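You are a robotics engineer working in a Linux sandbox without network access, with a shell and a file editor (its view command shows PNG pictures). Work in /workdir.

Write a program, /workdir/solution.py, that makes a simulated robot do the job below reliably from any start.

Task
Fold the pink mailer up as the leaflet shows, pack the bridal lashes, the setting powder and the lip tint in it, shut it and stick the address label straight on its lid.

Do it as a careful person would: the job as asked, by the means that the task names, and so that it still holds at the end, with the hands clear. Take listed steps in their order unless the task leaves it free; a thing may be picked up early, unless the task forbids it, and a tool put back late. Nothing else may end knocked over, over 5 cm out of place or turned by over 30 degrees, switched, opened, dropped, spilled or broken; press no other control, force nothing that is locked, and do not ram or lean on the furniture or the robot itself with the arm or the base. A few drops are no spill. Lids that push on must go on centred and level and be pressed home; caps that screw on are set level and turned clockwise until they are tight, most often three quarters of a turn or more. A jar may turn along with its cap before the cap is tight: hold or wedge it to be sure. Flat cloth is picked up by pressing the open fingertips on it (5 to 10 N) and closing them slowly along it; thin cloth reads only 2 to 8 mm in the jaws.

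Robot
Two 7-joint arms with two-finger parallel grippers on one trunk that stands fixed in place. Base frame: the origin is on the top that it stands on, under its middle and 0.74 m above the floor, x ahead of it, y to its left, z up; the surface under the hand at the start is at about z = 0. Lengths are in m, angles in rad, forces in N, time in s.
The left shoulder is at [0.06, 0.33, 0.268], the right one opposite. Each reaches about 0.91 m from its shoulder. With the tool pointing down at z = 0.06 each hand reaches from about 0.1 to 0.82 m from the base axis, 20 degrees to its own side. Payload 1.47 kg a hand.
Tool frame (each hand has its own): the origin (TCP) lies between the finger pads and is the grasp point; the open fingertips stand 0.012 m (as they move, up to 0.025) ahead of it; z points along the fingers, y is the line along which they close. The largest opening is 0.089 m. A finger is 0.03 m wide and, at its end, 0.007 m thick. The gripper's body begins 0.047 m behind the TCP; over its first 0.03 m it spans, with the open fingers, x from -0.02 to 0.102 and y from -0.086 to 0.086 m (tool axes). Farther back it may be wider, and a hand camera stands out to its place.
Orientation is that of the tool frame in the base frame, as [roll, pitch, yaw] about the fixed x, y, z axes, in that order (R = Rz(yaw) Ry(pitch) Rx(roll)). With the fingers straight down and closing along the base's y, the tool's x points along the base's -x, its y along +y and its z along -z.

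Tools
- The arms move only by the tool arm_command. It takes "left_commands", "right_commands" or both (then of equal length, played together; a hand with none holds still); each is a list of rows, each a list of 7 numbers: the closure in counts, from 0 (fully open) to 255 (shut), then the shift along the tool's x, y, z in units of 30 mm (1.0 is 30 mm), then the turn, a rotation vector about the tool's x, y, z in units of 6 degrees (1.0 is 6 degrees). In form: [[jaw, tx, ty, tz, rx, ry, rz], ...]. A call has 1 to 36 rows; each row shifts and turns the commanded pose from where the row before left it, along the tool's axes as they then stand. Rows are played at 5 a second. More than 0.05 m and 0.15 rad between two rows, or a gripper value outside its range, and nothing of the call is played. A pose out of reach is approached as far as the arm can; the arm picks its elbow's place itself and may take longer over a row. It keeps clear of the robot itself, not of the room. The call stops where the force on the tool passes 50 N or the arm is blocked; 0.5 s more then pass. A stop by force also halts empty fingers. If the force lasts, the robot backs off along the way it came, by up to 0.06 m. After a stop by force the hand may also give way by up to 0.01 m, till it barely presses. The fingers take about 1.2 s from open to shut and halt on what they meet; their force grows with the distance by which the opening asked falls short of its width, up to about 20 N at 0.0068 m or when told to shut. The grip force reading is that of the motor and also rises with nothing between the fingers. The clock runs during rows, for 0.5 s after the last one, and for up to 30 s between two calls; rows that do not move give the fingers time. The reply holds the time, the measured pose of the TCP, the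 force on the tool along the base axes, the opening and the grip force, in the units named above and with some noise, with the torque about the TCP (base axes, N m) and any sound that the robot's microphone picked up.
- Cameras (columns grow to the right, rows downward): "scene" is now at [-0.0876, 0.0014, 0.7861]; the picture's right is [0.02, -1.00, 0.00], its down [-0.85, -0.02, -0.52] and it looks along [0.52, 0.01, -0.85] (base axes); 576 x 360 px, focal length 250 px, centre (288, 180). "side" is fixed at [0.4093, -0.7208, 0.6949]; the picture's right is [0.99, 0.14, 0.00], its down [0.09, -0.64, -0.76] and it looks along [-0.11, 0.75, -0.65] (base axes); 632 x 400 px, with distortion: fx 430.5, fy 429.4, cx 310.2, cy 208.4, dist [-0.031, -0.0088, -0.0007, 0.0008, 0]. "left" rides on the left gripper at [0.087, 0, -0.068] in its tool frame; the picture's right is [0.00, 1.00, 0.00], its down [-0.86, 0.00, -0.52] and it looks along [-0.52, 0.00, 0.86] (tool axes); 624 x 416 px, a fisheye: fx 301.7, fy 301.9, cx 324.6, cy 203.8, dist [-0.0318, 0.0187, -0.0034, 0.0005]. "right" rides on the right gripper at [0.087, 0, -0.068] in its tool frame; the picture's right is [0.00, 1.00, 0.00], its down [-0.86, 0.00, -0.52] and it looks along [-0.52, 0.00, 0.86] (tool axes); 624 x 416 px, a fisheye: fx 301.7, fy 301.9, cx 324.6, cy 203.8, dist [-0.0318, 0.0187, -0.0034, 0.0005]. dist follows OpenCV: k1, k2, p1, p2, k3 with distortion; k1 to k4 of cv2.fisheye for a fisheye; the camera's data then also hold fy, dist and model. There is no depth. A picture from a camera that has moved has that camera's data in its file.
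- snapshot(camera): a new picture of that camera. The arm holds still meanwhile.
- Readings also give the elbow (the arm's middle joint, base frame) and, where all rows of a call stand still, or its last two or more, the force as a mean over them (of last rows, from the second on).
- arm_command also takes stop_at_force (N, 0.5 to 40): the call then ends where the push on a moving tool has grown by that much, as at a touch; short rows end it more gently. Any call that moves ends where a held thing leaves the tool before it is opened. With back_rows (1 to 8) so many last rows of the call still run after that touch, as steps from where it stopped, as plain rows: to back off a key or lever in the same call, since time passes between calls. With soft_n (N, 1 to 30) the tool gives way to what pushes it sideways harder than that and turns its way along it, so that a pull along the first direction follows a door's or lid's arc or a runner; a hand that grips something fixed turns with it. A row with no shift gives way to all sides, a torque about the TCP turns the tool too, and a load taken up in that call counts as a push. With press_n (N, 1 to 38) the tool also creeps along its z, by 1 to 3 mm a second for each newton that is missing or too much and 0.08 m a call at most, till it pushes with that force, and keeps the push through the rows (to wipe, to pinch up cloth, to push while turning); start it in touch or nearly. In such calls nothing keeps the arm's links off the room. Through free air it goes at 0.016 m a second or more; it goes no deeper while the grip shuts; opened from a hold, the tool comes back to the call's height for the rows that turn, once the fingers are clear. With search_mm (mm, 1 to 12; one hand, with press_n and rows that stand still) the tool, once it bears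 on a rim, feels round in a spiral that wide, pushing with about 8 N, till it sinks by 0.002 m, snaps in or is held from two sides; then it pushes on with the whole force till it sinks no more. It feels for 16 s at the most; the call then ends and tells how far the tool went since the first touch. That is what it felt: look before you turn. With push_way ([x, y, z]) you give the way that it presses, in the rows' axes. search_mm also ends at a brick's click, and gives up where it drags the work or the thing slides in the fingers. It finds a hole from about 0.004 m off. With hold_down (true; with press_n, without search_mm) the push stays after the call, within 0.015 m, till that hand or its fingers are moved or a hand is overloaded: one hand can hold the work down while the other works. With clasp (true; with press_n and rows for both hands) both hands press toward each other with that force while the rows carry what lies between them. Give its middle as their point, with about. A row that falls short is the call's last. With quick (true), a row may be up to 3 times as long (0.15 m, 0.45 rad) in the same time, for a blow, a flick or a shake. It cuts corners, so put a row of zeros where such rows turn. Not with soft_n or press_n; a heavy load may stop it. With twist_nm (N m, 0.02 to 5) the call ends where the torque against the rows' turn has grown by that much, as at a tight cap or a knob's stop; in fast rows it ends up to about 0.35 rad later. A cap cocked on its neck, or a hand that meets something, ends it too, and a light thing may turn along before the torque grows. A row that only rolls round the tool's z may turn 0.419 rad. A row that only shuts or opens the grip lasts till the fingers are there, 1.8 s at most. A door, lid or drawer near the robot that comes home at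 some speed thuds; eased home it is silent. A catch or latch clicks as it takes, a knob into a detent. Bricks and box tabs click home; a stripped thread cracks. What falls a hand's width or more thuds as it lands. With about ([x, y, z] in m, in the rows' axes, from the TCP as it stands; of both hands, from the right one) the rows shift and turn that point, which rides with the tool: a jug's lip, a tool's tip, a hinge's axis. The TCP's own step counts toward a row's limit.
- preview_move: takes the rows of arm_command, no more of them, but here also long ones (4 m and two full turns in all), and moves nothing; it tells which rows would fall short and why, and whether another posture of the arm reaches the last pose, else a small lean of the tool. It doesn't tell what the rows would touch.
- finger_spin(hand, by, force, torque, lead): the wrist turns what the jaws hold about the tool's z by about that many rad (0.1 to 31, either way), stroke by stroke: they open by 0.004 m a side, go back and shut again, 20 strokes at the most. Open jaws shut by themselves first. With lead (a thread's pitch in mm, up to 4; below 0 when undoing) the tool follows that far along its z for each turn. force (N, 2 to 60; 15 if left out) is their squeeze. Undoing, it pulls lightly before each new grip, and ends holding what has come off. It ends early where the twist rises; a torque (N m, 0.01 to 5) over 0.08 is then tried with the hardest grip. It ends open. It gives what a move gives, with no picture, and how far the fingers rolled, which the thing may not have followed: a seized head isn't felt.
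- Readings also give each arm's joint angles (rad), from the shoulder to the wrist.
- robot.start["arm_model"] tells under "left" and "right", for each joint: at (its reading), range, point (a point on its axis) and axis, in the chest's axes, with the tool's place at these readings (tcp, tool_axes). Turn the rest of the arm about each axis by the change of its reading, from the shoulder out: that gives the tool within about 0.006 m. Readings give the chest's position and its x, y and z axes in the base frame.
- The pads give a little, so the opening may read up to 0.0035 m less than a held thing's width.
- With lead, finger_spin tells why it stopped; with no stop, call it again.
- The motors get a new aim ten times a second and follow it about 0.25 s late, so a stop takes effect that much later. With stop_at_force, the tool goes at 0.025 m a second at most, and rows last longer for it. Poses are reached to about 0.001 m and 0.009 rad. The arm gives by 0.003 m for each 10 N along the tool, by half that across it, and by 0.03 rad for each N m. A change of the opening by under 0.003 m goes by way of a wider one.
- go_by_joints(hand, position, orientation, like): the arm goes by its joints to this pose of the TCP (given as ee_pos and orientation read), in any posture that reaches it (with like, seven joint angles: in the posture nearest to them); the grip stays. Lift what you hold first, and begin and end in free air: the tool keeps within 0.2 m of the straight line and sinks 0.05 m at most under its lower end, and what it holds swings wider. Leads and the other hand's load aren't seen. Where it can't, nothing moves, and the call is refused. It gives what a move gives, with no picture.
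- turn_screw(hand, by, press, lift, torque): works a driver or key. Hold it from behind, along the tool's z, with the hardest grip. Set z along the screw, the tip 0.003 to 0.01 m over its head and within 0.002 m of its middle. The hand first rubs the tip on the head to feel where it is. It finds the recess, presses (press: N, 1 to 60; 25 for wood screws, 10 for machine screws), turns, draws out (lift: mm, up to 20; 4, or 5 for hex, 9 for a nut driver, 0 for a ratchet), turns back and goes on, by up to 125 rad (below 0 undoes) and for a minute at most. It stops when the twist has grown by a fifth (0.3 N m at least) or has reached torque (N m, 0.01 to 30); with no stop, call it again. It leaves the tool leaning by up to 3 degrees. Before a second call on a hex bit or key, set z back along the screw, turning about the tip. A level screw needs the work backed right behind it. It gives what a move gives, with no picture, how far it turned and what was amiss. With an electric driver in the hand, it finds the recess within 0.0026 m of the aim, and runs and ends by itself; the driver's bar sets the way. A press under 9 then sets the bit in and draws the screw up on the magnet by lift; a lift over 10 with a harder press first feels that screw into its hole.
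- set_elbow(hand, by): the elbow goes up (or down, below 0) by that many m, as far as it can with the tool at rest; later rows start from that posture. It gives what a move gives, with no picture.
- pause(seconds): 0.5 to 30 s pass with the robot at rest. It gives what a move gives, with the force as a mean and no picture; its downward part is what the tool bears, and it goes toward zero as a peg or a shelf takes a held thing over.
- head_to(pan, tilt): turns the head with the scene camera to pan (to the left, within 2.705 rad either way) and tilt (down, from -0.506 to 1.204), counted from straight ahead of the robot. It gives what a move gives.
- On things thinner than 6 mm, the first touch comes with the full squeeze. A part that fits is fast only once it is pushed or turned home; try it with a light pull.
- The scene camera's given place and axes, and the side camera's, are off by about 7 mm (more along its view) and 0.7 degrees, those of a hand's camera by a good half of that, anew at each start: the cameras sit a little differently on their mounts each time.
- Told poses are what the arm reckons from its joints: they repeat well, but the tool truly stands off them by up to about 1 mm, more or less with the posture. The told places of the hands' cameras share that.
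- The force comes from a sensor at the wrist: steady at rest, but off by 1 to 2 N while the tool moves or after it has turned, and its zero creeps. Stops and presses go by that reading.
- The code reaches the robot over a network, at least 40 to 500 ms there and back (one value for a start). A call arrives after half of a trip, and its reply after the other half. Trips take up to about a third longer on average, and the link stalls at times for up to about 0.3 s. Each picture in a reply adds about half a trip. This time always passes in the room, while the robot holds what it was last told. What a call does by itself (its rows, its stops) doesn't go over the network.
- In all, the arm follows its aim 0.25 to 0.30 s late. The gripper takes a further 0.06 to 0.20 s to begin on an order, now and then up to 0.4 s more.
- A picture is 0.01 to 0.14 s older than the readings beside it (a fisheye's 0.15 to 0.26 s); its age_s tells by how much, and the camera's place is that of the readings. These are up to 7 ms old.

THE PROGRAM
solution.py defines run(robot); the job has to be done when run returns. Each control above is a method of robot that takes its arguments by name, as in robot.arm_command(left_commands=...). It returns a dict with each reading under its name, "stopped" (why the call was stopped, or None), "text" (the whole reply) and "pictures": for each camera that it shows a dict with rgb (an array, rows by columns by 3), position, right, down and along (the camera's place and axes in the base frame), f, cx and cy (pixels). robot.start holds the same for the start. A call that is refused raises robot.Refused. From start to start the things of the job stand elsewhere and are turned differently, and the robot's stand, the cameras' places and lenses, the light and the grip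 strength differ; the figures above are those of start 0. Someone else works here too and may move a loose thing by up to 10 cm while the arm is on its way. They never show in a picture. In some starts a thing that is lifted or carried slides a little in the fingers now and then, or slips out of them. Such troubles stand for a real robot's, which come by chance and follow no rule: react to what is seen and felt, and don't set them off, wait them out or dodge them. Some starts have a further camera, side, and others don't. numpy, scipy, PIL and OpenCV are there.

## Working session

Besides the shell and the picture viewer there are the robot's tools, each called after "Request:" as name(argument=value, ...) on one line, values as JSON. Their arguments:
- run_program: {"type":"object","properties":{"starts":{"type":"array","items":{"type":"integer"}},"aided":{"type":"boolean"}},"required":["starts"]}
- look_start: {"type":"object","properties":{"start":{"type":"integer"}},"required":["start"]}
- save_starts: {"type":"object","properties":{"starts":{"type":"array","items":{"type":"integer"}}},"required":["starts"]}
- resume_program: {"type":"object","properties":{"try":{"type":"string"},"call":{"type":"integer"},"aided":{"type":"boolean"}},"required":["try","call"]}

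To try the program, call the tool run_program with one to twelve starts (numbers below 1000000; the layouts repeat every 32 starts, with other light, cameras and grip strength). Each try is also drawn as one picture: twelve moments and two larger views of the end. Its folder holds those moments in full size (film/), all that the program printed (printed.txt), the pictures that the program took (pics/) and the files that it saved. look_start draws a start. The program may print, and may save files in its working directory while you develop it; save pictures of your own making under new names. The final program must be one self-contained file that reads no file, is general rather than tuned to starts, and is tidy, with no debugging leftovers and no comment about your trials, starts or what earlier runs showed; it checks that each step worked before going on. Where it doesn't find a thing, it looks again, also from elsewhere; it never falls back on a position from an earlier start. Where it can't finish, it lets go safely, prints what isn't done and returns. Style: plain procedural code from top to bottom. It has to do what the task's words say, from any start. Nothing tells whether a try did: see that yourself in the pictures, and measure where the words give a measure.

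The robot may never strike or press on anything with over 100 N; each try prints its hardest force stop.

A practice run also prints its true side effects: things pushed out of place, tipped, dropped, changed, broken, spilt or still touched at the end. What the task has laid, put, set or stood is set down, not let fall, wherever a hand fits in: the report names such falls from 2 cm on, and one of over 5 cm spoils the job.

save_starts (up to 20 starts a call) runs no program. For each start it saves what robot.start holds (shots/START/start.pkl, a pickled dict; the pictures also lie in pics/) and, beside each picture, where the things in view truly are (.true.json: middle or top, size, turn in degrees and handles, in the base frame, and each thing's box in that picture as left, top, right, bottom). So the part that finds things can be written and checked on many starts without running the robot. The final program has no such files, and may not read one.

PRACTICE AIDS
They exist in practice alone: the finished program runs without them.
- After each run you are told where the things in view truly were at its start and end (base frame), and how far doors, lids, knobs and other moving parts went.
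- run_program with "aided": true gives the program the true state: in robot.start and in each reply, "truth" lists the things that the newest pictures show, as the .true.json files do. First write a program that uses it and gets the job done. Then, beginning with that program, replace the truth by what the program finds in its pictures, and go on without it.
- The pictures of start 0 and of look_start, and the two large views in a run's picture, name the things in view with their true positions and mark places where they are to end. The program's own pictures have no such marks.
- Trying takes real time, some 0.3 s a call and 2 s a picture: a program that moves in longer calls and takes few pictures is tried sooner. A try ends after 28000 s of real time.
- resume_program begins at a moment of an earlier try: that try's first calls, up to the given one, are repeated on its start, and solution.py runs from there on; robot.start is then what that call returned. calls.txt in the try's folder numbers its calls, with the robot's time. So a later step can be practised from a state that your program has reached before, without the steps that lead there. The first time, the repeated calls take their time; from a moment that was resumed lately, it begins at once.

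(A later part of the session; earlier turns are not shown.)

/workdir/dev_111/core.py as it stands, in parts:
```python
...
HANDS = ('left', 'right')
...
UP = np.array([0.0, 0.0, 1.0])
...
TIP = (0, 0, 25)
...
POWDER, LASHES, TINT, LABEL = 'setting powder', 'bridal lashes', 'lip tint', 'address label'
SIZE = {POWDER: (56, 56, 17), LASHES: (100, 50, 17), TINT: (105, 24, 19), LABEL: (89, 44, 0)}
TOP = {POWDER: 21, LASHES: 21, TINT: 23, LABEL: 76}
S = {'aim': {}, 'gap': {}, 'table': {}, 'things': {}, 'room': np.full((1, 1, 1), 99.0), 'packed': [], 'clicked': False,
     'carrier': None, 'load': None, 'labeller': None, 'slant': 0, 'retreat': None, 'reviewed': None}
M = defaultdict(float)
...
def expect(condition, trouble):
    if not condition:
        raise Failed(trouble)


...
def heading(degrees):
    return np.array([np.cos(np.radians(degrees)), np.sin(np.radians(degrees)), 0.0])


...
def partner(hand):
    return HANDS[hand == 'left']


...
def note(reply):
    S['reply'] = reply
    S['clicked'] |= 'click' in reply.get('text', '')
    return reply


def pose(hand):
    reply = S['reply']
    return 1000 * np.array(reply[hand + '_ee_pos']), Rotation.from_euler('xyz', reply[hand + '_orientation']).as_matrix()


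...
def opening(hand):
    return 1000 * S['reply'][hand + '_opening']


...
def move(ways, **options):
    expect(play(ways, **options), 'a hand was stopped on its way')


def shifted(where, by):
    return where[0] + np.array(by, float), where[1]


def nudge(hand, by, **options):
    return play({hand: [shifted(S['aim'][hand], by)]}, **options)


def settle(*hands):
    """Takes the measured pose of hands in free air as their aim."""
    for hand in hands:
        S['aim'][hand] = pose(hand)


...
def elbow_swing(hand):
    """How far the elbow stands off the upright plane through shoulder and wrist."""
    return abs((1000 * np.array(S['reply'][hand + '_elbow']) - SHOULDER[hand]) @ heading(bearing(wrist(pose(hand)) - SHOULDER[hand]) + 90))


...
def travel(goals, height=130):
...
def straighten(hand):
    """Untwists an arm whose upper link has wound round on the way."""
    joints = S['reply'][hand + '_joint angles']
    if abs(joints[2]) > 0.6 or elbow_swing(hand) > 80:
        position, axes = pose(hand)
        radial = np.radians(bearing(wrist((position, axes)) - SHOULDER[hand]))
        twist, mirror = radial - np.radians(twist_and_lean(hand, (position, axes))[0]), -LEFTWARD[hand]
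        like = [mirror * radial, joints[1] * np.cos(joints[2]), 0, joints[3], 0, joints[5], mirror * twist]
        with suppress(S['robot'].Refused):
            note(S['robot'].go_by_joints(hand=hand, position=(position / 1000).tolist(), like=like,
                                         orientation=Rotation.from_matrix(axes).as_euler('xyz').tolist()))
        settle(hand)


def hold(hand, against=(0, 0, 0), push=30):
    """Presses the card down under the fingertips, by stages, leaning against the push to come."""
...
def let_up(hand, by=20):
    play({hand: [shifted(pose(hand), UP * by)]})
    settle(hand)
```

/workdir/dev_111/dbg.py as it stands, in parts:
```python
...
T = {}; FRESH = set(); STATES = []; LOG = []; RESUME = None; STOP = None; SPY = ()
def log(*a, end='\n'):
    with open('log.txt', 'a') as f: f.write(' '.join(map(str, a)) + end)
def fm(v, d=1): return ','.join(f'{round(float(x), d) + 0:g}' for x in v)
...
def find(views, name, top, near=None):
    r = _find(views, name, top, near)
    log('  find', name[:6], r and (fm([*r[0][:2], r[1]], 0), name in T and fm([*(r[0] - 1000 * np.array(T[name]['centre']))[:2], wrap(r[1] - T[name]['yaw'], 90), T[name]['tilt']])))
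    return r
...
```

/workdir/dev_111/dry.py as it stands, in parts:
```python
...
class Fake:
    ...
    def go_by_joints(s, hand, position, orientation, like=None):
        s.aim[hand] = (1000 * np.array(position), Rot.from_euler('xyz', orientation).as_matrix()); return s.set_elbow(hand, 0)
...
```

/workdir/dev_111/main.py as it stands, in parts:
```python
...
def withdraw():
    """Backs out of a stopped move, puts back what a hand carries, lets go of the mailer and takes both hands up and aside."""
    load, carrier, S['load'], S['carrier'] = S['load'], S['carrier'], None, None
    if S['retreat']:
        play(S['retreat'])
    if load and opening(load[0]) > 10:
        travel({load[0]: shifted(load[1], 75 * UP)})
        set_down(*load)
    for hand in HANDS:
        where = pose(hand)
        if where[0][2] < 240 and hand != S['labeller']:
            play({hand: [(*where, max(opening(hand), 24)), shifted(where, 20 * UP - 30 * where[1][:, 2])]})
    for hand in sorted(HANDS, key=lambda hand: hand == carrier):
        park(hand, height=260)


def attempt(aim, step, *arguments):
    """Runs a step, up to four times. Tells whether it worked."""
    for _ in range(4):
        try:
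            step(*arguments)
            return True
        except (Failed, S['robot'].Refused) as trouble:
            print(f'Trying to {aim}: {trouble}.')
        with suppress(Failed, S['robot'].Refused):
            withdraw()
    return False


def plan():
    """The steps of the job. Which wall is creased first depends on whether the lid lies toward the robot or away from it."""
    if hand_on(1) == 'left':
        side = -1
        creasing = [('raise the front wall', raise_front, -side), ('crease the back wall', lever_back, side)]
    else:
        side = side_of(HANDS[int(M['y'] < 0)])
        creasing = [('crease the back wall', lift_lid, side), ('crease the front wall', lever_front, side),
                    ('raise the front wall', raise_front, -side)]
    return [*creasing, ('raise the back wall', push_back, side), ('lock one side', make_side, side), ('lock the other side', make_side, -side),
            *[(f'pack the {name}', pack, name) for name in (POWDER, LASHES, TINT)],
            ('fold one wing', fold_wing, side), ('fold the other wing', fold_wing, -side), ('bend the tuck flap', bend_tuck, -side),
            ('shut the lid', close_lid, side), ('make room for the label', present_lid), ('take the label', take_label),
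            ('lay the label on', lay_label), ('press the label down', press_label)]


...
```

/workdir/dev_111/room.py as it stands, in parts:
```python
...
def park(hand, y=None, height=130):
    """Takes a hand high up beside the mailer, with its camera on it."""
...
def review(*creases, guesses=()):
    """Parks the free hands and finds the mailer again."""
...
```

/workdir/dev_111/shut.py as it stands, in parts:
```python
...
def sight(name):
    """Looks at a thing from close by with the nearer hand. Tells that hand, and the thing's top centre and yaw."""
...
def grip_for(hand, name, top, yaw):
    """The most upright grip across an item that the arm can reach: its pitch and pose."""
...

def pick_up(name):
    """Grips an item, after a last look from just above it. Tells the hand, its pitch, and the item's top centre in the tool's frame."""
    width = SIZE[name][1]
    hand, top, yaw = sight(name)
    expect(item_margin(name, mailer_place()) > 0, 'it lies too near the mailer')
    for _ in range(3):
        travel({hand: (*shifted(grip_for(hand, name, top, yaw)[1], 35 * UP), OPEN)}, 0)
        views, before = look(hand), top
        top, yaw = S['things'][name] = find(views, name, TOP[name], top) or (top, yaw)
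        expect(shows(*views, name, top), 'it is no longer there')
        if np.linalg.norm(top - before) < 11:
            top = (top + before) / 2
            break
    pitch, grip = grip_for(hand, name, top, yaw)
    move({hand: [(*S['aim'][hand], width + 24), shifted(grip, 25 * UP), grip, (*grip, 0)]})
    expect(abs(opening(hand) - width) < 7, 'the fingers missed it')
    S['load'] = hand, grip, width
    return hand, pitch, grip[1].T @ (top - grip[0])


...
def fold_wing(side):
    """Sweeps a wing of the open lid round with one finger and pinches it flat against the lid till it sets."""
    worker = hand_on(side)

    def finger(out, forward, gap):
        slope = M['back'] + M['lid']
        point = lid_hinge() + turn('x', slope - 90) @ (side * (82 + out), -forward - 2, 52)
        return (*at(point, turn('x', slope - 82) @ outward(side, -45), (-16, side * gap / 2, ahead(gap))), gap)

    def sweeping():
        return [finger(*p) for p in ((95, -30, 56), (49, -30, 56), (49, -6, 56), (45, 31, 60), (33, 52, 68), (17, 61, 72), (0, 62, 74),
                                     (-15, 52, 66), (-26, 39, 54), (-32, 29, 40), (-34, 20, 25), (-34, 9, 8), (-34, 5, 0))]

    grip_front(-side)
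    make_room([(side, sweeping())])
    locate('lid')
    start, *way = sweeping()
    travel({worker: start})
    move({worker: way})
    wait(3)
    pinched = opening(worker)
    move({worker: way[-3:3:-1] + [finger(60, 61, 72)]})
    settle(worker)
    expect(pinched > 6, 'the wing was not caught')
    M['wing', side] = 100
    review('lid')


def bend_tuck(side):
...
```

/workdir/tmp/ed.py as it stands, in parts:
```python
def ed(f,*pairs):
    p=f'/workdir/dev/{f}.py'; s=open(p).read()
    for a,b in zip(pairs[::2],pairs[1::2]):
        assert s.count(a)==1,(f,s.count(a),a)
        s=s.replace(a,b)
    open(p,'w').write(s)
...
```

```bash
cd /workdir && cat dev/fold.py
```

```text
# ---------------------------------------------------------------- holding the mailer

def outward(side, pitch=0, lean=0):
    """Tool axes with the camera toward a side; the hand leans toward the mailer's front."""
    return tool(90 - 90 * side, pitch, lean * side)


def check_grip():
    expect(1.5 < opening(S['carrier']) < 10, 'the card is not in the fingers')


def let_go(hand, gap=40, back=45):
    grip = S['aim'][hand]
    move({hand: [(*grip, gap), shifted(grip, -back * grip[1][:, 2])]})
    settle(hand)


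def release():
    hand, S['carrier'] = S['carrier'], None
    if hand:
        let_go(hand, 24 if S['packed'] else 40)


def on_blank(side, y):
    return at((55 * side, y, 6), tool(-90))


def front_grip(side, offset=0, pitch=-20):
    return at(FRONT_CREASE + (offset * side, 0, 38), outward(side, pitch))


def grip_front(side, *manner):
    """Makes the hand on that side the carrier: it pinches the front wall."""
    hand = hand_on(side)
    if S['carrier'] != hand:
        release()
        review('front')
        upright = front_grip(side, *manner)
        grip = swung(swung(upright, FRONT_CREASE, 'x', M['base']), BACK_CREASE, 'x', -M['base'])
        travel({hand: (*shifted(grip, -50 * grip[1][:, 2]), 24 if S['packed'] else 66)})
        S['carrier'] = hand
        move({hand: [grip, (*grip, 0), upright]})
        check_grip()
        M.update(front=90, base=0)


# ---------------------------------------------------------------- folding

def raise_flap(worker, crease, length, rest, angles, lean):
    """Folds a flap over till it sets. Under a flat one the two fingers work their way one after the other."""
    out, side, gap, rise = np.sign(crease[1]), side_of(worker), 44, 8
    half, level = gap / 2 + 2.3, np.zeros(3)

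    def behind(angle, lap, inset=0, pitch=0, roll=0, yaw=0):
        axes = tool(-90, out * pitch) @ turn('z', out * side * yaw) @ turn('x', side * roll)
        edge = (0, out * (length - inset + half * np.sin(np.radians(abs(yaw)))), -1.5)
        spot = (16 * out, 0, ahead(gap) - lap + half * np.tan(np.radians(roll)))
        return at(crease + turn('x', out * angle) @ edge + level, axes, spot)

    if rest > 15:
        travel({worker: (*behind(rest, 16, -5), gap)})
        hold(partner(worker), (0, -3 * out, 0))
    else:
        beside = behind(0, 0, -5, yaw=3)
        travel({worker: (*shifted(beside, 5 * UP), gap)})
        nudge(worker, -11 * UP, step=2, stop_at_force=5)
        level[2] = pose(worker)[0][2] - beside[0][2] + 0.4
        expect(abs(level[2]) < 3, 'the fingers did not meet the table beside the flap')
        hold(partner(worker), (0, -3 * out, 0))
        move({worker: [behind(0, 0, -1, yaw=3)]})
        roll, lifted = np.degrees(np.arcsin(rise / 2 / half)), np.degrees(rise / length)
        way = [behind(0, 0, yaw=3)] * 6 + [behind(0, 0, roll=roll * k / 4, yaw=3) for k in range(1, 5)]
        way += [behind(0, 0, roll=roll, yaw=yaw) for yaw in (0, -3, -3)]
        way += [behind(lifted * (1 + k), rise, roll=roll * (1 - k), yaw=-3) for k in (0.5, 1)]
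        way += [behind(angle, rise) for angle in np.linspace(2 * lifted, 35, 7)[1:]]
        move({worker: way}, press_n=7, push_way=[float(out), 0, 0])
        rest = 35
    way = [behind(a, max(10, 8 + (a - 35) / 6), 3 * (a < 45), lean * max(a - 35, 0) / 62) for a in (25, 35, 45, 60, 75, 90) if a > rest]
    way += [behind(a, 0, 17, lean) for a in angles]
    move({worker: way})
    wait(7)
    move({worker: way[-2::-1]})
    let_up(partner(worker))
    settle(worker)


def raise_front(side):
    review('front')
    travel({hand_on(side): (*on_blank(side, 22), 0)})
    raise_flap(hand_on(-side), FRONT_CREASE - (45 * side, 0, 0), 68.8, M['front'], (105, 120, 132, 142), 25)
    M['front'] = 80
    review('front')
    expect(M['front'] > 70, 'the front wall does not stand')


def raise_tuck(side):
    """Stands the tuck flap up as a handle."""
    travel({hand_on(-side): (*at((-60 * side, 140, 6), tool(-90, -12)), 0)})
    raise_flap(hand_on(side), np.array([28 * side, 220.1, 1.5]), 61.9, M['tuck'], (105, 118), 12)
    M['tuck'] = 68
    review('tuck')
    expect(M['tuck'] > 50, 'the tuck flap does not stand')


def tuck_grip(side, back, base=0):
    """The pose that holds the tuck flap with the back wall and the base swung up so far."""
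    attitude = turn('x', -14)
    root = FRONT_CREASE + turn('x', base) @ ((20 * side, 103, 0) + turn('x', back) @ (0, 168.6, 0))
    return at(root + attitude @ (0, 0, 30), attitude @ outward(side, -15))


def grip_tuck(side):
    """Makes the hand on that side the carrier: it pinches the tuck flap."""
    hand = hand_on(side)
    if S['carrier'] != hand:
        review('back', 'tuck')
        if M['back'] + M['tuck'] < 38:
            raise_tuck(side)
        M['back'] *= M['back'] > 8
        grip = tuck_grip(side, M['back'])
        travel({hand: (*shifted(grip, -45 * grip[1][:, 2]), 50 if M['back'] + M['tuck'] > 60 else 80)})
        S['carrier'] = hand
        move({hand: [grip, (*grip, 0)]})
        check_grip()
        M['tuck'] = 76 - M['back']


def lift_lid(side):
    """Draws the blank out by its tuck flap and creases the back wall by swinging the lid up."""
    lifter, holder = hand_on(side), hand_on(-side)
    grip_tuck(side)
    make_room([(side, [tuck_grip(side, 50), tuck_grip(side, 100)]), (-side, [on_blank(-side, -58)])], bends=[{'back': 100, 'tuck': -24}])
    travel({holder: (*on_blank(-side, -58), 0)})
    hold(holder, (0, -2, 0))
    move({lifter: [tuck_grip(side, angle) for angle in range(10, 101, 10) if angle > M['back']]})
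    wait(6)
    move({lifter: [tuck_grip(side, angle) for angle in (90, 80, 70, 58, 45)]})
    M.update(back=45, tuck=31)
    let_up(holder, 60)
    check_grip()


def lever_front(side):
    """Starts the front wall's crease by lifting the base, with the lid, by the tuck flap."""
    lifter, holder = hand_on(side), hand_on(-side)
    grip_tuck(side)
    at_front = [at((45 * side, y, z), tool(-90, pitch)) for y, z, pitch in ((-136, 10, 0), (-105, 48, -10), (-70, 48, -22))]
    make_room([(side, [tuck_grip(side, 35, 60)]), (side, at_front), (side, [front_grip(side, 55, -5)]),
               (-side, [on_blank(-side, -71), on_blank(-side, 22)])], bends=[{'base': 30, 'back': 75}])
    travel({holder: (*on_blank(-side, -71), 0)})
    hold(holder, (0, -2, 0))
    move({lifter: [tuck_grip(side, np.interp(base, (0, 60), (45, 35)), base) for base in range(10, 61, 10)]})
    wait(4)
    move({lifter: [tuck_grip(side, 40, 45), tuck_grip(side, 45, 25)]})
    let_up(holder, 60)
    move({lifter: [tuck_grip(side, 45, 12), tuck_grip(side, 45)]})
    check_grip()
    release()
    M.update(front=25, back=45, tuck=15)
    review('back', 'lid', 'tuck', 'front')
    expect(M['back'] > 22 and M['front'] > 10, 'the creases have not set')


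def lever_back(side):
    """Creases the back wall by swinging the base up by its front wall."""
    lifter, holder = hand_on(side), hand_on(-side)

    def on_back():
        return at((-55 * side, 90, 7), outward(-side, 0, -5))

    def raised(*angles):
        return [swung(swung(S['aim'][lifter], FRONT_CREASE, 'x', 0.67 * angle), BACK_CREASE, 'x', -angle) for angle in angles]

    grip_front(side, 55, -5)
    make_room([(side, raised(34, 68)), (-side, [on_back()])], [(-55 * side, 70)], [{'back': 12}, {'back': 28}])
    up, down, home = raised(11, 22, 33, 44, 55, 68), raised(58, 46, 34), raised(22, 10, 0)
    travel({holder: (*on_back(), 0)})
    hold(holder, push=27)
    move({lifter: up})
    wait(2)
    move({lifter: down})
    let_up(holder, 100)
    move({lifter: home})
    M['back'] = 27
    check_grip()
    review('back')
    expect(M['back'] > 18, 'the back wall is not creased')


def push_back(side):
    """Pushes the lid up by the root of its wing, then presses the creased back wall far over, so that it springs back to upright."""
    holder, worker = hand_on(-side), hand_on(side)
    # A pressing arm gives way forward, which lengthens or shortens its lever on the wall.
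    lever = 62 - 2.5 * heading(M['yaw'])[1]

    def on_base(forward=0, above=0):
        return at((-70 * side, -31 - forward, 5 + above), tool(-90, -17), (16, 0, 25))

    def behind(x, radius, angle, lean, lap=0, above=0):
        axes = tool(90, -lean, side * np.interp(x, (0, 100), (0, 10)))
        position, axes = at(BACK_CREASE + (x * side, 0, above) + turn('x', angle) @ (0, radius, -1.5), axes, (-16, 0, 25 - lap))
        # The hand is edge-on beside the lid, and it crosses the wing's crease with its leading corner raised.
        return position, axes @ turn('z', side * (-90 if lap else 20 * (x > 0)))

    def pushing():
        rest = min(M['back'] + 0.6 * min(M['lid'], 0), 68)
        way = [behind(104, 180, rest - 2 - rest ** 2 / 600, 8, 30)]
        way += [behind(104, 155, angle, np.interp(angle, (45, 60, 75, 90), (8, 10, 14, 22)), lap)
                for angle, lap in zip(np.linspace(rest + 5, 90, 5), (30, 24, 20, 18, 18))]
        way += [behind(*p) for p in ((98, 128, 98, 22), (60, 115, 100, 22), (-10, 90, 100, 22))]
        way += [behind(-55, 69, *p) for p in ((103, 22, 0, 13), (116, 22, 0, 11), (130, 24, 0, 7))]
        return way + [behind(-55, lever + 2, 143, 26), behind(-55, lever, 152, 27)]

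    def leaving():
        return [behind(-55, lever - 2, a, 26) for a in (152, 135, 115, 95, 65)] + [behind(-10, 90, 35, 24, 1), behind(20, 140, 28, 15, 1)]

    review('back', 'lid')
    if M['back'] > 79:
        return
    grip_front(side, 55, -5)
    make_room([(side, pushing() + leaving()), (-side, [on_base(), on_base(15, 40), on_base(50, 200)])],
              [(-70 * side, -28), (-55 * side, -28)], [{'back': angle} for angle in (120, 148)])
    if M['back'] < 40:
        # The lid still outweighs the base, so the front wall stays in the grip till the base is held.
        move({worker: [swung(S['aim'][worker], FRONT_CREASE, 'x', 18)]})
    else:
        release()
        review('front', 'back')
    travel({holder: (*on_base(), 0)})
    hold(holder, (0, -3, 0))
    release()
    travel({worker: (*pushing()[0], 0)})
    free = force(worker)
    move({worker: pushing()[1:-2]}, step=15)
    move({worker: pushing()[-2:], holder: [shifted(S['aim'][holder], 4 * UP)]}, step=8)
    expect((force(worker) - free)[2] > 5, 'the lid slipped off the fingers')
    let_up(holder, 12)
    play({holder: [on_base(15, 40), on_base(45, 140), on_base(50, 200)]})
    nudge(worker, mailer_axes() @ (0, 1, -12), step=5)
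    for _ in range(5):
        if (force(worker) - free)[2] < 27:
            nudge(worker, -3 * UP, step=1.5)
    M.update({'front': 75, 'back': 86, 'lid': -25, ('back ear', 1): -24, ('back ear', -1): -24})
    park(holder)
    wait(5)
    move({worker: leaving()})
    settle(worker)
    review('front', 'back', 'lid')
    expect(M['back'] > 79, 'the back wall does not stand')


def behind_ear(side, wall, angle, reach=37, clear=0):
    """The pose that pushes the ear of the back (+1) or front (-1) wall to an angle. A wall that is still loose gives way."""
    sine, cosine = heading(angle)[1::-1]
    give = np.interp(angle, (0, 90, 170), (0, 0.6, 2)) * (wall > 0 and M['outer', -side] < 45)
    off = 1.5 + (5 if wall > 0 else 8) * abs(cosine) + clear
    point = (side * (90 + reach * cosine + off * max(0, sine)), wall * (51.5 - reach * sine + off * cosine + give),
             np.interp(angle, (30, 150), (28 if wall > 0 else 22, 17)))
    lean = np.interp(angle, (30, 150), (0, 25 if wall > 0 else -10))
    return at(point, outward(side, np.interp(angle, (10, 70, 150), (-40 if wall > 0 else -25, -25, -15)), lean), (-16, 0, 25))


def ear_way(side, wall):
    start = ((-40, 64, 22), (-40, 33, 22), (-25, 35, 5)) if wall > 0 else ((0, 58, 20), (0, 37, 20))
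    way = [behind_ear(side, wall, *p) for p in start] + [behind_ear(side, wall, a) for a in (0, 30, 60, 90, 120, 145, 160, 170)]
    return [shifted(way[1], 40 * side * heading(M['yaw'])) if wall > 0 else way[0]] + way[1:]


def fold_ears(side):
    worker = hand_on(side)
    make_room([(side, ear_way(side, 1)[::2] + ear_way(side, -1)[::3])], [(88 * side, -10), (0, -15)])
    travel({worker: (*ear_way(side, 1)[0], 0)})
    for wall, name in ((1, 'back ear'), (-1, 'front ear')):
        move({worker: ear_way(side, wall)})
        wait(4)
        move({worker: [behind_ear(side, wall, a) for a in (150, 120, 90, 60)] + [behind_ear(side, wall, 30, 70)]})
        M[name, side] = 90


def right_back_wall(side):
    """Pushes the back wall upright again by the lid's edge, since folding its ear leans it out."""
    def pushing():
        return [at((45 * side, y, z), tool(-90, 5), (16, 0, 25)) for y, z in ((225, 125), (200, 140), (170, 165), (120, 188), (70, 195))]

    make_room([(side, pushing())])
    way = pushing()
    travel({hand_on(side): (*way[0], 0)})
    move({hand_on(side): way})
    move({hand_on(side): way[:1:-1] + [shifted(way[1], 35 * UP)]})


def astride(side, x, z, gap, lean):
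    """The pose of open fingers astride a side wall, by the place of the inner fingertip."""
    return (*at((side * x, -3, z), tool(-90, 0, -lean * side), (0, gap / 2 * side, ahead(gap))), gap)


def rolling(side):
    return [astride(side, *p) for p in ((58, 70, 40, 20), (57, 55, 40, 15), (56, 42, 40, 8), (55, 32, 40, 0), (55, 19, 40, 0))]


def raise_side(side):
    """Tilts the mailer to get under a flat side flap, raises it and bends it over the ears."""
    holder, worker = hand_on(-side), hand_on(side)
    loose = M['outer', -side] < 45
    far = 236.4 if loose else 94.8
    tilt = np.degrees(np.arcsin(65 / (far + 93.3)))

    def tilted(share, lean):
        return swung(swung(grip, FRONT_CREASE, 'x', lean * loose), (-far * side, 0, 1.5), 'y', -side * tilt * share)

    def under(share, angle, clear=0):
        x, z, _ = (far + 93.3) * heading(tilt * share) + 143 * heading(angle)
        return at((side * (x - far + clear), -5, z), tool(-90, 0, -20 * side), (0, 13 * side, -10))

    grip = S['aim'][holder]
    make_room([(side, [under(1, tilt - 4, 25), under(1, 30), under(0, 55), *rolling(side)[::2]]), (-side, [grip, tilted(1, 10)])],
              [(88 * side, -10), (0, -15), (-far * side, 0)])
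    grip = S['aim'][holder]
    travel({worker: (*shifted(under(1, tilt - 4, 25), 70 * UP), 0)})
    move({holder: [tilted(0, 10), tilted(1, 10)]})
    check_grip()
    move({worker: [under(1, tilt - 4, 25), under(1, tilt - 4, 5)]})
    steps = ((1, tilt + 4, 10), (1, 30, 10), (0.67, 37, 10), (0.33, 45, 10), (0, 55, 10), (0, 65, 5), (0, 76, 0), (0, 88, 0))
    move({worker: [under(share, angle) for share, angle, _ in steps], holder: [tilted(share, lean) for share, _, lean in steps]})
    check_grip()
    raise_elbow(worker, 90)
    move({worker: [astride(side, *p) for p in ((90, 108, 15, 20), (78, 104, 30, 20), (66, 96, 40, 20), (59, 84, 40, 20))]})


def catch_side(side):
    """Raises a rolled side flap that has sprung back half way."""
    def catching():
        return [astride(side, *p) for p in ((185, 85, 80, 25), (115, 76, 80, 25), (75, 82, 75, 25), (45, 86, 65, 25), (50, 78, 50, 22))]

    make_room([(side, catching() + rolling(side)[::2])], [(88 * side, -10), (0, -15)])
    travel({hand_on(side): catching()[0]})
    move({hand_on(side): catching()}, step=15)


def roll_side(side):
    """Rolls the raised side flap down inside and strokes its tab into the slot, first lightly, then firmly."""
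    def wedge(z, span, gap=15):
        return astride(side, 94.8 - span, z, gap, -np.degrees((gap - span) / (71 - z)))

    worker = hand_on(side)
    M.update({('outer', side): 42, ('top', side): 42, ('inner', side): 62})
    move({worker: rolling(side) + [wedge(*p) for p in ((19, 32, 32), (20, 24, 25), (22, 18, 20), (24, 12), (24, 12), (24, 12))]})
    move({worker: [wedge(*p) for p in ((26, 10), (27, 8), (27, 6), (24, 5), (18, 6), (17, 10), (18, 13))]}, step=1)
    move({worker: [wedge(*p) for p in ((25, 13), (27, 6), (27, 3), (19, 2), (17, 7), (16, 10), (17, 14))]}, step=1)
    let_go(worker, 30, 72)


def press_tab(side):
    worker = hand_on(side)
    move({worker: [(*at((88 * side, -5, 92), tool(-90)), 0), at((88 * side, -5, 77), tool(-90))]})
    move({worker: [S['aim'][worker]] * 8}, press_n=14)
    let_up(worker)


def make_side(side):
    if not (M['top', side] and S['clicked']):
        if M['front ear', side]:
            # After a go that failed, the flap may lie flat, stand half raised, or be rolled and sprung back.
            review(('outer', side), guesses=[{('outer', side): angle, ('top', side): 42 * rolled, ('inner', side): 62 * rolled}
                                             for angle in range(0, 61, 10) for rolled in (0, 1)])
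        grip_front(-side)
        if M['outer', side] < 15:
            fold_ears(side)
        if M['outer', -side] < 45:
            right_back_wall(side)
        if M['top', side]:
            catch_side(side)
        else:
            raise_side(side)
        S['clicked'] = False
        roll_side(side)
        press_tab(side)
    expect(S['clicked'], 'the side wall did not click home')
    M.update({'back': 86, **{(name, side): 90 for name in ('outer', 'top', 'inner')}})
    review('lid')
```

```bash
cd /workdir && cat dev/mk.py tmp/ed.py && cat > tmp/e.py <<'E'
exec(open('tmp/ed.py').read())
ed('core', '''    """Untwists an arm whose upper link has wound round on the way."""
    joints = S['reply'][hand + '_joint angles']
    if abs(joints[2]) > 0.6 or elbow_swing(hand) > 80:''', '''    """Untwists an arm whose upper link or wrist has wound round on the way."""
    joints = S['reply'][hand + '_joint angles']
    if abs(joints[2]) > 0.6 or joints[5] < 0 or elbow_swing(hand) > 80:''', "0, joints[5], mirror * twist]", "0, abs(joints[5]), mirror * twist]")
ed('main', '''    for hand in sorted(HANDS, key=lambda hand: hand == carrier):
        park(hand, height=260)
''', '''    first = partner(carrier or 'right')
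    with suppress(Failed):
        park(first, height=260)
    park(partner(first), height=260)
    park(first, height=260)
''')
ed('shut', '''    pinched = opening(worker)
''', '''    caught = opening(worker) > 4.2
''', '''    expect(pinched > 6, 'the wing was not caught')
    M['wing', side] = 100
    review('lid')
''', '''    M['wing', side] = 100
    review('lid', *[('wing', side)] * (not caught))
    expect(caught, 'the wing was not caught')
''', '''def pick_up(name):''', '''def slide_by_top(hand, name, by):
    top, axes = S['things'][name][0], grip_for(hand, name, *S['things'][name])[1][1]
    touch = top + (2 + 16 * abs(axes[2, 0])) * UP - axes @ TIP, axes
    travel({hand: (*shifted(touch, 20 * UP), 0)}, 0)
    move({hand: [touch]})
    hold(hand, push=7)
    nudge(hand, by, step=4)
    let_up(hand)


def clear_beside(hand, name, views):
    """Slides aside another item that leaves no room for a finger beside this one. Tells whether there was one."""
    position, axes = grip_for(hand, name, *S['things'][name])[1]
    for other in ITEMS[ITEMS.index(name) + 1:]:
        if found := find(views, other, TOP[other], position):
            spine = (found[0] + np.outer(range(-50, 51, 10), heading(found[1])) - position) @ axes
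            across = min(spine[abs(spine[:, 0]) < 25, 1], key=abs, default=np.inf)
            gap = abs(across) - (SIZE[name][1] + SIZE[other][1]) / 2
            if gap < 20:
                S['things'][other] = found
                slide_by_top(hand, other, np.sign(across) * (27 - gap) * axes[:, 1])
                return True
    return False


def pick_up(name):''', '''    for _ in range(3):
        travel({hand: (*shifted(grip_for''', '''    for _ in range(4):
        travel({hand: (*shifted(grip_for''', '''        if np.linalg.norm(top - before) < 11:
''', '''        if np.linalg.norm(top - before) < 11 and not clear_beside(hand, name, views):
''')
ed('core', "SIZE = {POWDER", "ITEMS = (POWDER, LASHES, TINT)\nSIZE = {POWDER")
ed('main', "for name in (POWDER, LASHES, TINT)],", "for name in ITEMS],")
E
python3 tmp/e.py; cat > tmp/x1.py <<'E'
def test_flip():
    for hand in HANDS:
        park(hand)
        q = np.array(S['reply'][hand + '_joint angles']); p, R = pose(hand)
        like = q.copy(); like[4] += np.pi - 0.3 if q[4] < 0.2 else -np.pi; like[5] *= -1; like[6] -= np.pi * np.sign(q[6])
        try:
            note(S['robot'].go_by_joints(hand=hand, position=(p / 1000).tolist(), like=like.tolist(), orientation=Rotation.from_matrix(R).as_euler('xyz').tolist())); settle(hand)
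        except S['robot'].Refused: pass
        log('flip', fm(np.degrees(q), 0), '>', fm(np.degrees(S['reply'][hand + '_joint angles']), 0))
        straighten(hand)
        log('back', fm(np.degrees(S['reply'][hand + '_joint angles']), 0))
def test_part(name, gap):
    hand, top, yaw = sight(name)
    tr = lambda: [(n[:5], fm([*1000 * np.array(T[n]['centre']), T[n]['yaw'], T[n]['tilt']], 0)) for n in T if n in ITEMS or 'tray' in n]
    log(tr())
    d = 1000 * (np.array(T[TINT]['centre']) - T[name]['centre']); a = heading(T[TINT]['yaw'] + 90); d = d @ a
    slide_by_top(hand, name, a * np.sign(d) * (abs(d) - (SIZE[name][1] + 24) / 2 - gap))
    sight(name); log(tr())
    hand, pitch, spot = pick_up(name)
    log('picked', opening(hand), tr())
    S['load'] = None
    move({hand: [(*S['aim'][hand], SIZE[name][1] + 10), shifted(S['aim'][hand], 60 * UP)]})
def plan():
    return [('flip', test_flip), ('part lashes', test_part, LASHES, 1), ('part powder', test_part, POWDER, 8)]
E
python3 dev/mk.py extra=tmp/x1.py spy=slide_by_top
```

```text
# usage: mk.py [final] [from=RUN_startS:aim] [stop=aim] [spy=f1,f2] [extra=file]
import sys,pickle,base64,glob,os,py_compile
os.chdir('/workdir'); o=dict((a.split('=',1)+[1])[:2] for a in sys.argv[1:])
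s=''.join(open(f'dev/{f}.py').read() for f in ('core','see','room','fold','shut','main'))
if 'final' not in o:
    s=s.replace("    if margin[spans] > min(","    log('  room', where_from(3).split()[-1], fm(start, 0), fm([margin[spans]], 0), '->', fm(places[tuple(cells[0])], 0), fm([margin[tuple(cells[0])], cost[tuple(cells[0])]], 0))\n    if margin[spans] > min(")
    s+=open('dev/dbg.py').read()
    if 'stop' in o: s+=f"STOP = {o['stop']!r}\n"
    if 'spy' in o: s+=f"SPY = {o['spy'].split(',')!r}\n"
    if 'slow' in o: s+=f"SLOW = {o['slow'].split(',')!r}\n"
    if 'extra' in o: s+=open(o['extra']).read()
    if 'from' in o:
        run,aim=o['from'].split(':'); st=[x for x in pickle.load(open(f'runs/{run}/log.pkl','rb'))[1] if x[0].startswith(aim)][0]
        calls=[l.split() for l in open(f'runs/{run}/calls.txt') if l[0].isdigit()]
        print('resume',run,'call',[c[0] for c in calls if float(c[1])<=st[1]+0.06 and c[3]!='snapshot'][-1],st[:2],[' '.join(c) for c in calls if abs(float(c[1])-st[1])<1.5])
        cams=['scene','left','right']+['side']*bool(glob.glob(f"runs/*_{run.split('_')[1]}/pics/*side.png"))
        s+=f"RESUME = ({st[0]!r}, {base64.b64encode(st[2])!r}, {cams!r})\n"
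open('solution.py','w').write(s); py_compile.compile('solution.py',doraise=True)
def ed(f,*pairs):
    p=f'/workdir/dev/{f}.py'; s=open(p).read()
    for a,b in zip(pairs[::2],pairs[1::2]):
        assert s.count(a)==1,(f,s.count(a),a)
        s=s.replace(a,b)
    open(p,'w').write(s)
def fn(f,name,text):
    import re
    p=f'/workdir/dev/{f}.py'; s=open(p).read()
    a=s.index(f'\ndef {name}(')+1; m=re.search(r'\n\n\n(?=\S)',s[a:]); b=a+m.start()+1 if m else len(s)
    open(p,'w').write(s[:a]+text.strip('\n')+'\n'+s[b:] if text else s[:a-2]+s[b:])
```

Request:
run_program(starts=[136,3], aided=true)

```text
start 136: the program ran to its end; ended at 136 s after 114 calls; force stops 0; side effects: none; picture: runs/112_start136/film.png
truly, at the start (base frame, m): pink mailer middle [0.119, 0.165, 0.002], turned -79.0 degrees; bridal lashes middle [0.03, 0.494, 0.013], turned -92.0 degrees; pink mailer inside top [0.123, 0.166, 0.003], turned -79.0 degrees; setting powder middle [0.186, 0.488, 0.013], turned -92.0 degrees; lip tint middle [0.108, 0.491, 0.014], turned -92.0 degrees; address label middle [0.013, -0.161, 0.076], turned -91.0 degrees; leaflet middle [0.578, 0.193, 0.133], turned -90.0 degrees; pink mailer right lid wing middle [0.306, 0.091, 0.002], turned to 0.0 degrees (shut 90.0, open 0.0); pink mailer tuck flap middle [0.366, 0.212, 0.002], turned to -0.0 degrees (shut 90.0, open 0.0); pink mailer lid middle [0.287, 0.197, 0.002], turned to -0.0 degrees (shut 90.0, open 0.0); pink mailer right back ear middle [0.223, 0.07, 0.002], turned to 0.0 degrees (shut 90.0, open 0.0); pink mailer back wall middle [0.204, 0.181, 0.002], turned to -0.0 degrees (shut 90.0, open 0.0); folded pyjama top middle [0.325, 0.722, 0.031], turned -90.0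 degrees; pink mailer left lid wing middle [0.267, 0.302, 0.002], turned to 0.0 degrees (shut 90.0, open 0.0); order tray middle [0.11, 0.491, 0.006], turned -92.0 degrees; folded pyjama top middle [0.322, 0.716, 0.01], turned -91.0 degrees
truly, at the end (base frame, m): pink mailer middle [0.119, 0.165, 0.002], turned -79.0 degrees; bridal lashes middle [0.07, 0.493, 0.013], turned -93.0 degrees; pink mailer inside top [0.123, 0.166, 0.003], turned -79.0 degrees; setting powder middle [0.182, 0.49, 0.013], turned -92.0 degrees; lip tint middle [0.112, 0.493, 0.014], turned -95.0 degrees; address label middle [0.013, -0.161, 0.076], turned -91.0 degrees; pink mailer left lid wing middle [0.267, 0.302, 0.002], turned to 0.0 degrees (shut 90.0, open 0.0); pink mailer left back ear middle [0.182, 0.291, 0.002], turned to 0.0 degrees (shut 90.0, open 0.0); pink mailer right inner wall middle [0.157, -0.034, 0.002], turned to -0.0 degrees (shut 90.0, open 0.0); pink mailer right lid wing middle [0.306, 0.091, 0.002], turned to 0.0 degrees (shut 90.0, open 0.0); pink mailer right back ear middle [0.223, 0.07, 0.002], turned to 0.0 degrees (shut 90.0, open 0.0); order tray middle [0.111, 0.492, 0.006], turned -92.0 degrees; pink mailer right wall top middle [0.15, 0.002, 0.002], turned to -0.0 degrees (shut 90.0, open 0.0); pink mailer left inner wall middle [0.082, 0.364, 0.002], turned to -0.0 degrees (shut 90.0, open 0.0); pink mailer left wall top middle [0.089, 0.328, 0.002], turned to -0.0 degrees (shut 90.0, open 0.0); pink mailer right outer wall middle [0.143, 0.039, 0.002], turned to -0.0 degrees (shut 90.0, open 0.0)
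truly, parts that move: pink mailer right lid wing turns from 90 (shut) to 0 (open) degrees: 0 at the start, 0 to 0 on the way, 0 at the end; pink mailer tuck flap turns from 90 (shut) to 0 (open) degrees: -0 at the start, -0 to -0 on the way, -0 at the end; pink mailer lid turns from 90 (shut) to 0 (open) degrees: -0 at the start, -0 to -0 on the way, -0 at the end; pink mailer right back ear turns from 90 (shut) to 0 (open) degrees: 0 at the start, 0 to 0 on the way, 0 at the end; pink mailer back wall turns from 90 (shut) to 0 (open) degrees: -0 at the start, -0 to -0 on the way, -0 at the end; pink mailer left lid wing turns from 90 (shut) to 0 (open) degrees: 0 at the start, 0 to 0 on the way, 0 at the end; pink mailer left back ear turns from 90 (shut) to 0 (open) degrees: 0 at the start, 0 to 0 on the way, 0 at the end; pink mailer left outer wall turns from 90 (shut) to 0 (open) degrees: -0 at the start, -0 to -0 on the way, -0 at the end
The mailer is folded, packed, shut and labelled.

start 3: the program ran to its end; ended at 131 s after 96 calls; force stops 0; side effects: none; picture: runs/112_start3/film.png
truly, at the start (base frame, m): pink mailer middle [0.274, 0.045, 0.002], turned 69.0 degrees; bridal lashes middle [0.374, -0.289, 0.013], turned 90.0 degrees; pink mailer inside top [0.27, 0.047, 0.003], turned 69.0 degrees; setting powder middle [0.218, -0.288, 0.013], turned 90.0 degrees; lip tint middle [0.296, -0.288, 0.014], turned 90.0 degrees; address label middle [0.303, 0.414, 0.076], turned 90.0 degrees; pink mailer right front ear middle [0.393, 0.12, 0.002], turned to -0.0 degrees (shut 90.0, open 0.0); pink mailer front wall middle [0.354, 0.015, 0.002], turned to 0.0 degrees (shut 90.0, open 0.0); pink mailer right outer wall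 middle [0.32, 0.165, 0.002], turned to -0.0 degrees (shut 90.0, open 0.0); pink mailer right wall top middle [0.333, 0.2, 0.002], turned to -0.0 degrees (shut 90.0, open 0.0); pink mailer right inner wall middle [0.347, 0.235, 0.002], turned to -0.0 degrees (shut 90.0, open 0.0); pink mailer left front ear middle [0.312, -0.09, 0.002], turned to -0.0 degrees (shut 90.0, open 0.0); pink mailer right back ear middle [0.235, 0.181, 0.002], turned to 0.0 degrees (shut 90.0, open 0.0); pink mailer back wall middle [0.193, 0.076, 0.002], turned to -0.0 degrees (shut 90.0, open 0.0); order tray middle [0.294, -0.288, 0.006], turned 90.0 degrees; pink mailer left outer wall middle [0.228, -0.074, 0.002], turned to -0.0 degrees (shut 90.0, open 0.0)
truly, at the end (base frame, m): pink mailer middle [0.274, 0.045, 0.002], turned 69.0 degrees; bridal lashes middle [0.342, -0.287, 0.013], turned 90.0 degrees; pink mailer inside top [0.27, 0.047, 0.003], turned 69.0 degrees; setting powder middle [0.239, -0.287, 0.013], turned 90.0 degrees; lip tint middle [0.287, -0.288, 0.016], turned 90.0 degrees; address label middle [0.303, 0.414, 0.076], turned 90.0 degrees; label feeder middle [0.242, 0.414, 0.038], turned 90.0 degrees; pink mailer right inner wall middle [0.347, 0.235, 0.002], turned to -0.0 degrees (shut 90.0, open 0.0); order tray middle [0.293, -0.288, 0.006], turned 90.0 degrees; pink mailer left inner wall middle [0.201, -0.144, 0.002], turned to -0.0 degrees (shut 90.0, open 0.0); pink mailer right wall top middle [0.333, 0.2, 0.002], turned to -0.0 degrees (shut 90.0, open 0.0); pink mailer left wall top middle [0.214, -0.109, 0.002], turned to -0.0 degrees (shut 90.0, open 0.0); pink mailer left front ear middle [0.312, -0.09, 0.002], turned to -0.0 degrees (shut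 90.0, open 0.0); pink mailer right outer wall middle [0.32, 0.165, 0.002], turned to -0.0 degrees (shut 90.0, open 0.0); pink mailer right back ear middle [0.235, 0.181, 0.002], turned to 0.0 degrees (shut 90.0, open 0.0); pink mailer left outer wall middle [0.228, -0.074, 0.002], turned to -0.0 degrees (shut 90.0, open 0.0)
truly, parts that move: pink mailer right front ear turns from 90 (shut) to 0 (open) degrees: -0 at the start, -0 to -0 on the way, -0 at the end; pink mailer front wall turns from 90 (shut) to 0 (open) degrees: 0 at the start, 0 to 0 on the way, 0 at the end; pink mailer right outer wall turns from 90 (shut) to 0 (open) degrees: -0 at the start, -0 to -0 on the way, -0 at the end; pink mailer right wall top turns from 90 (shut) to 0 (open) degrees: -0 at the start, -0 to -0 on the way, -0 at the end; pink mailer right inner wall turns from 90 (shut) to 0 (open) degrees: -0 at the start, -0 to -0 on the way, -0 at the end; pink mailer left front ear turns from 90 (shut) to 0 (open) degrees: -0 at the start, -0 to -0 on the way, -0 at the end; pink mailer right back ear turns from 90 (shut) to 0 (open) degrees: 0 at the start, 0 to 0 on the way, 0 at the end; pink mailer back wall turns from 90 (shut) to 0 (open) degrees: -0 at the start, -0 to -0 on the way, -0 at the end
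The mailer is folded, packed, shut and labelled.
```

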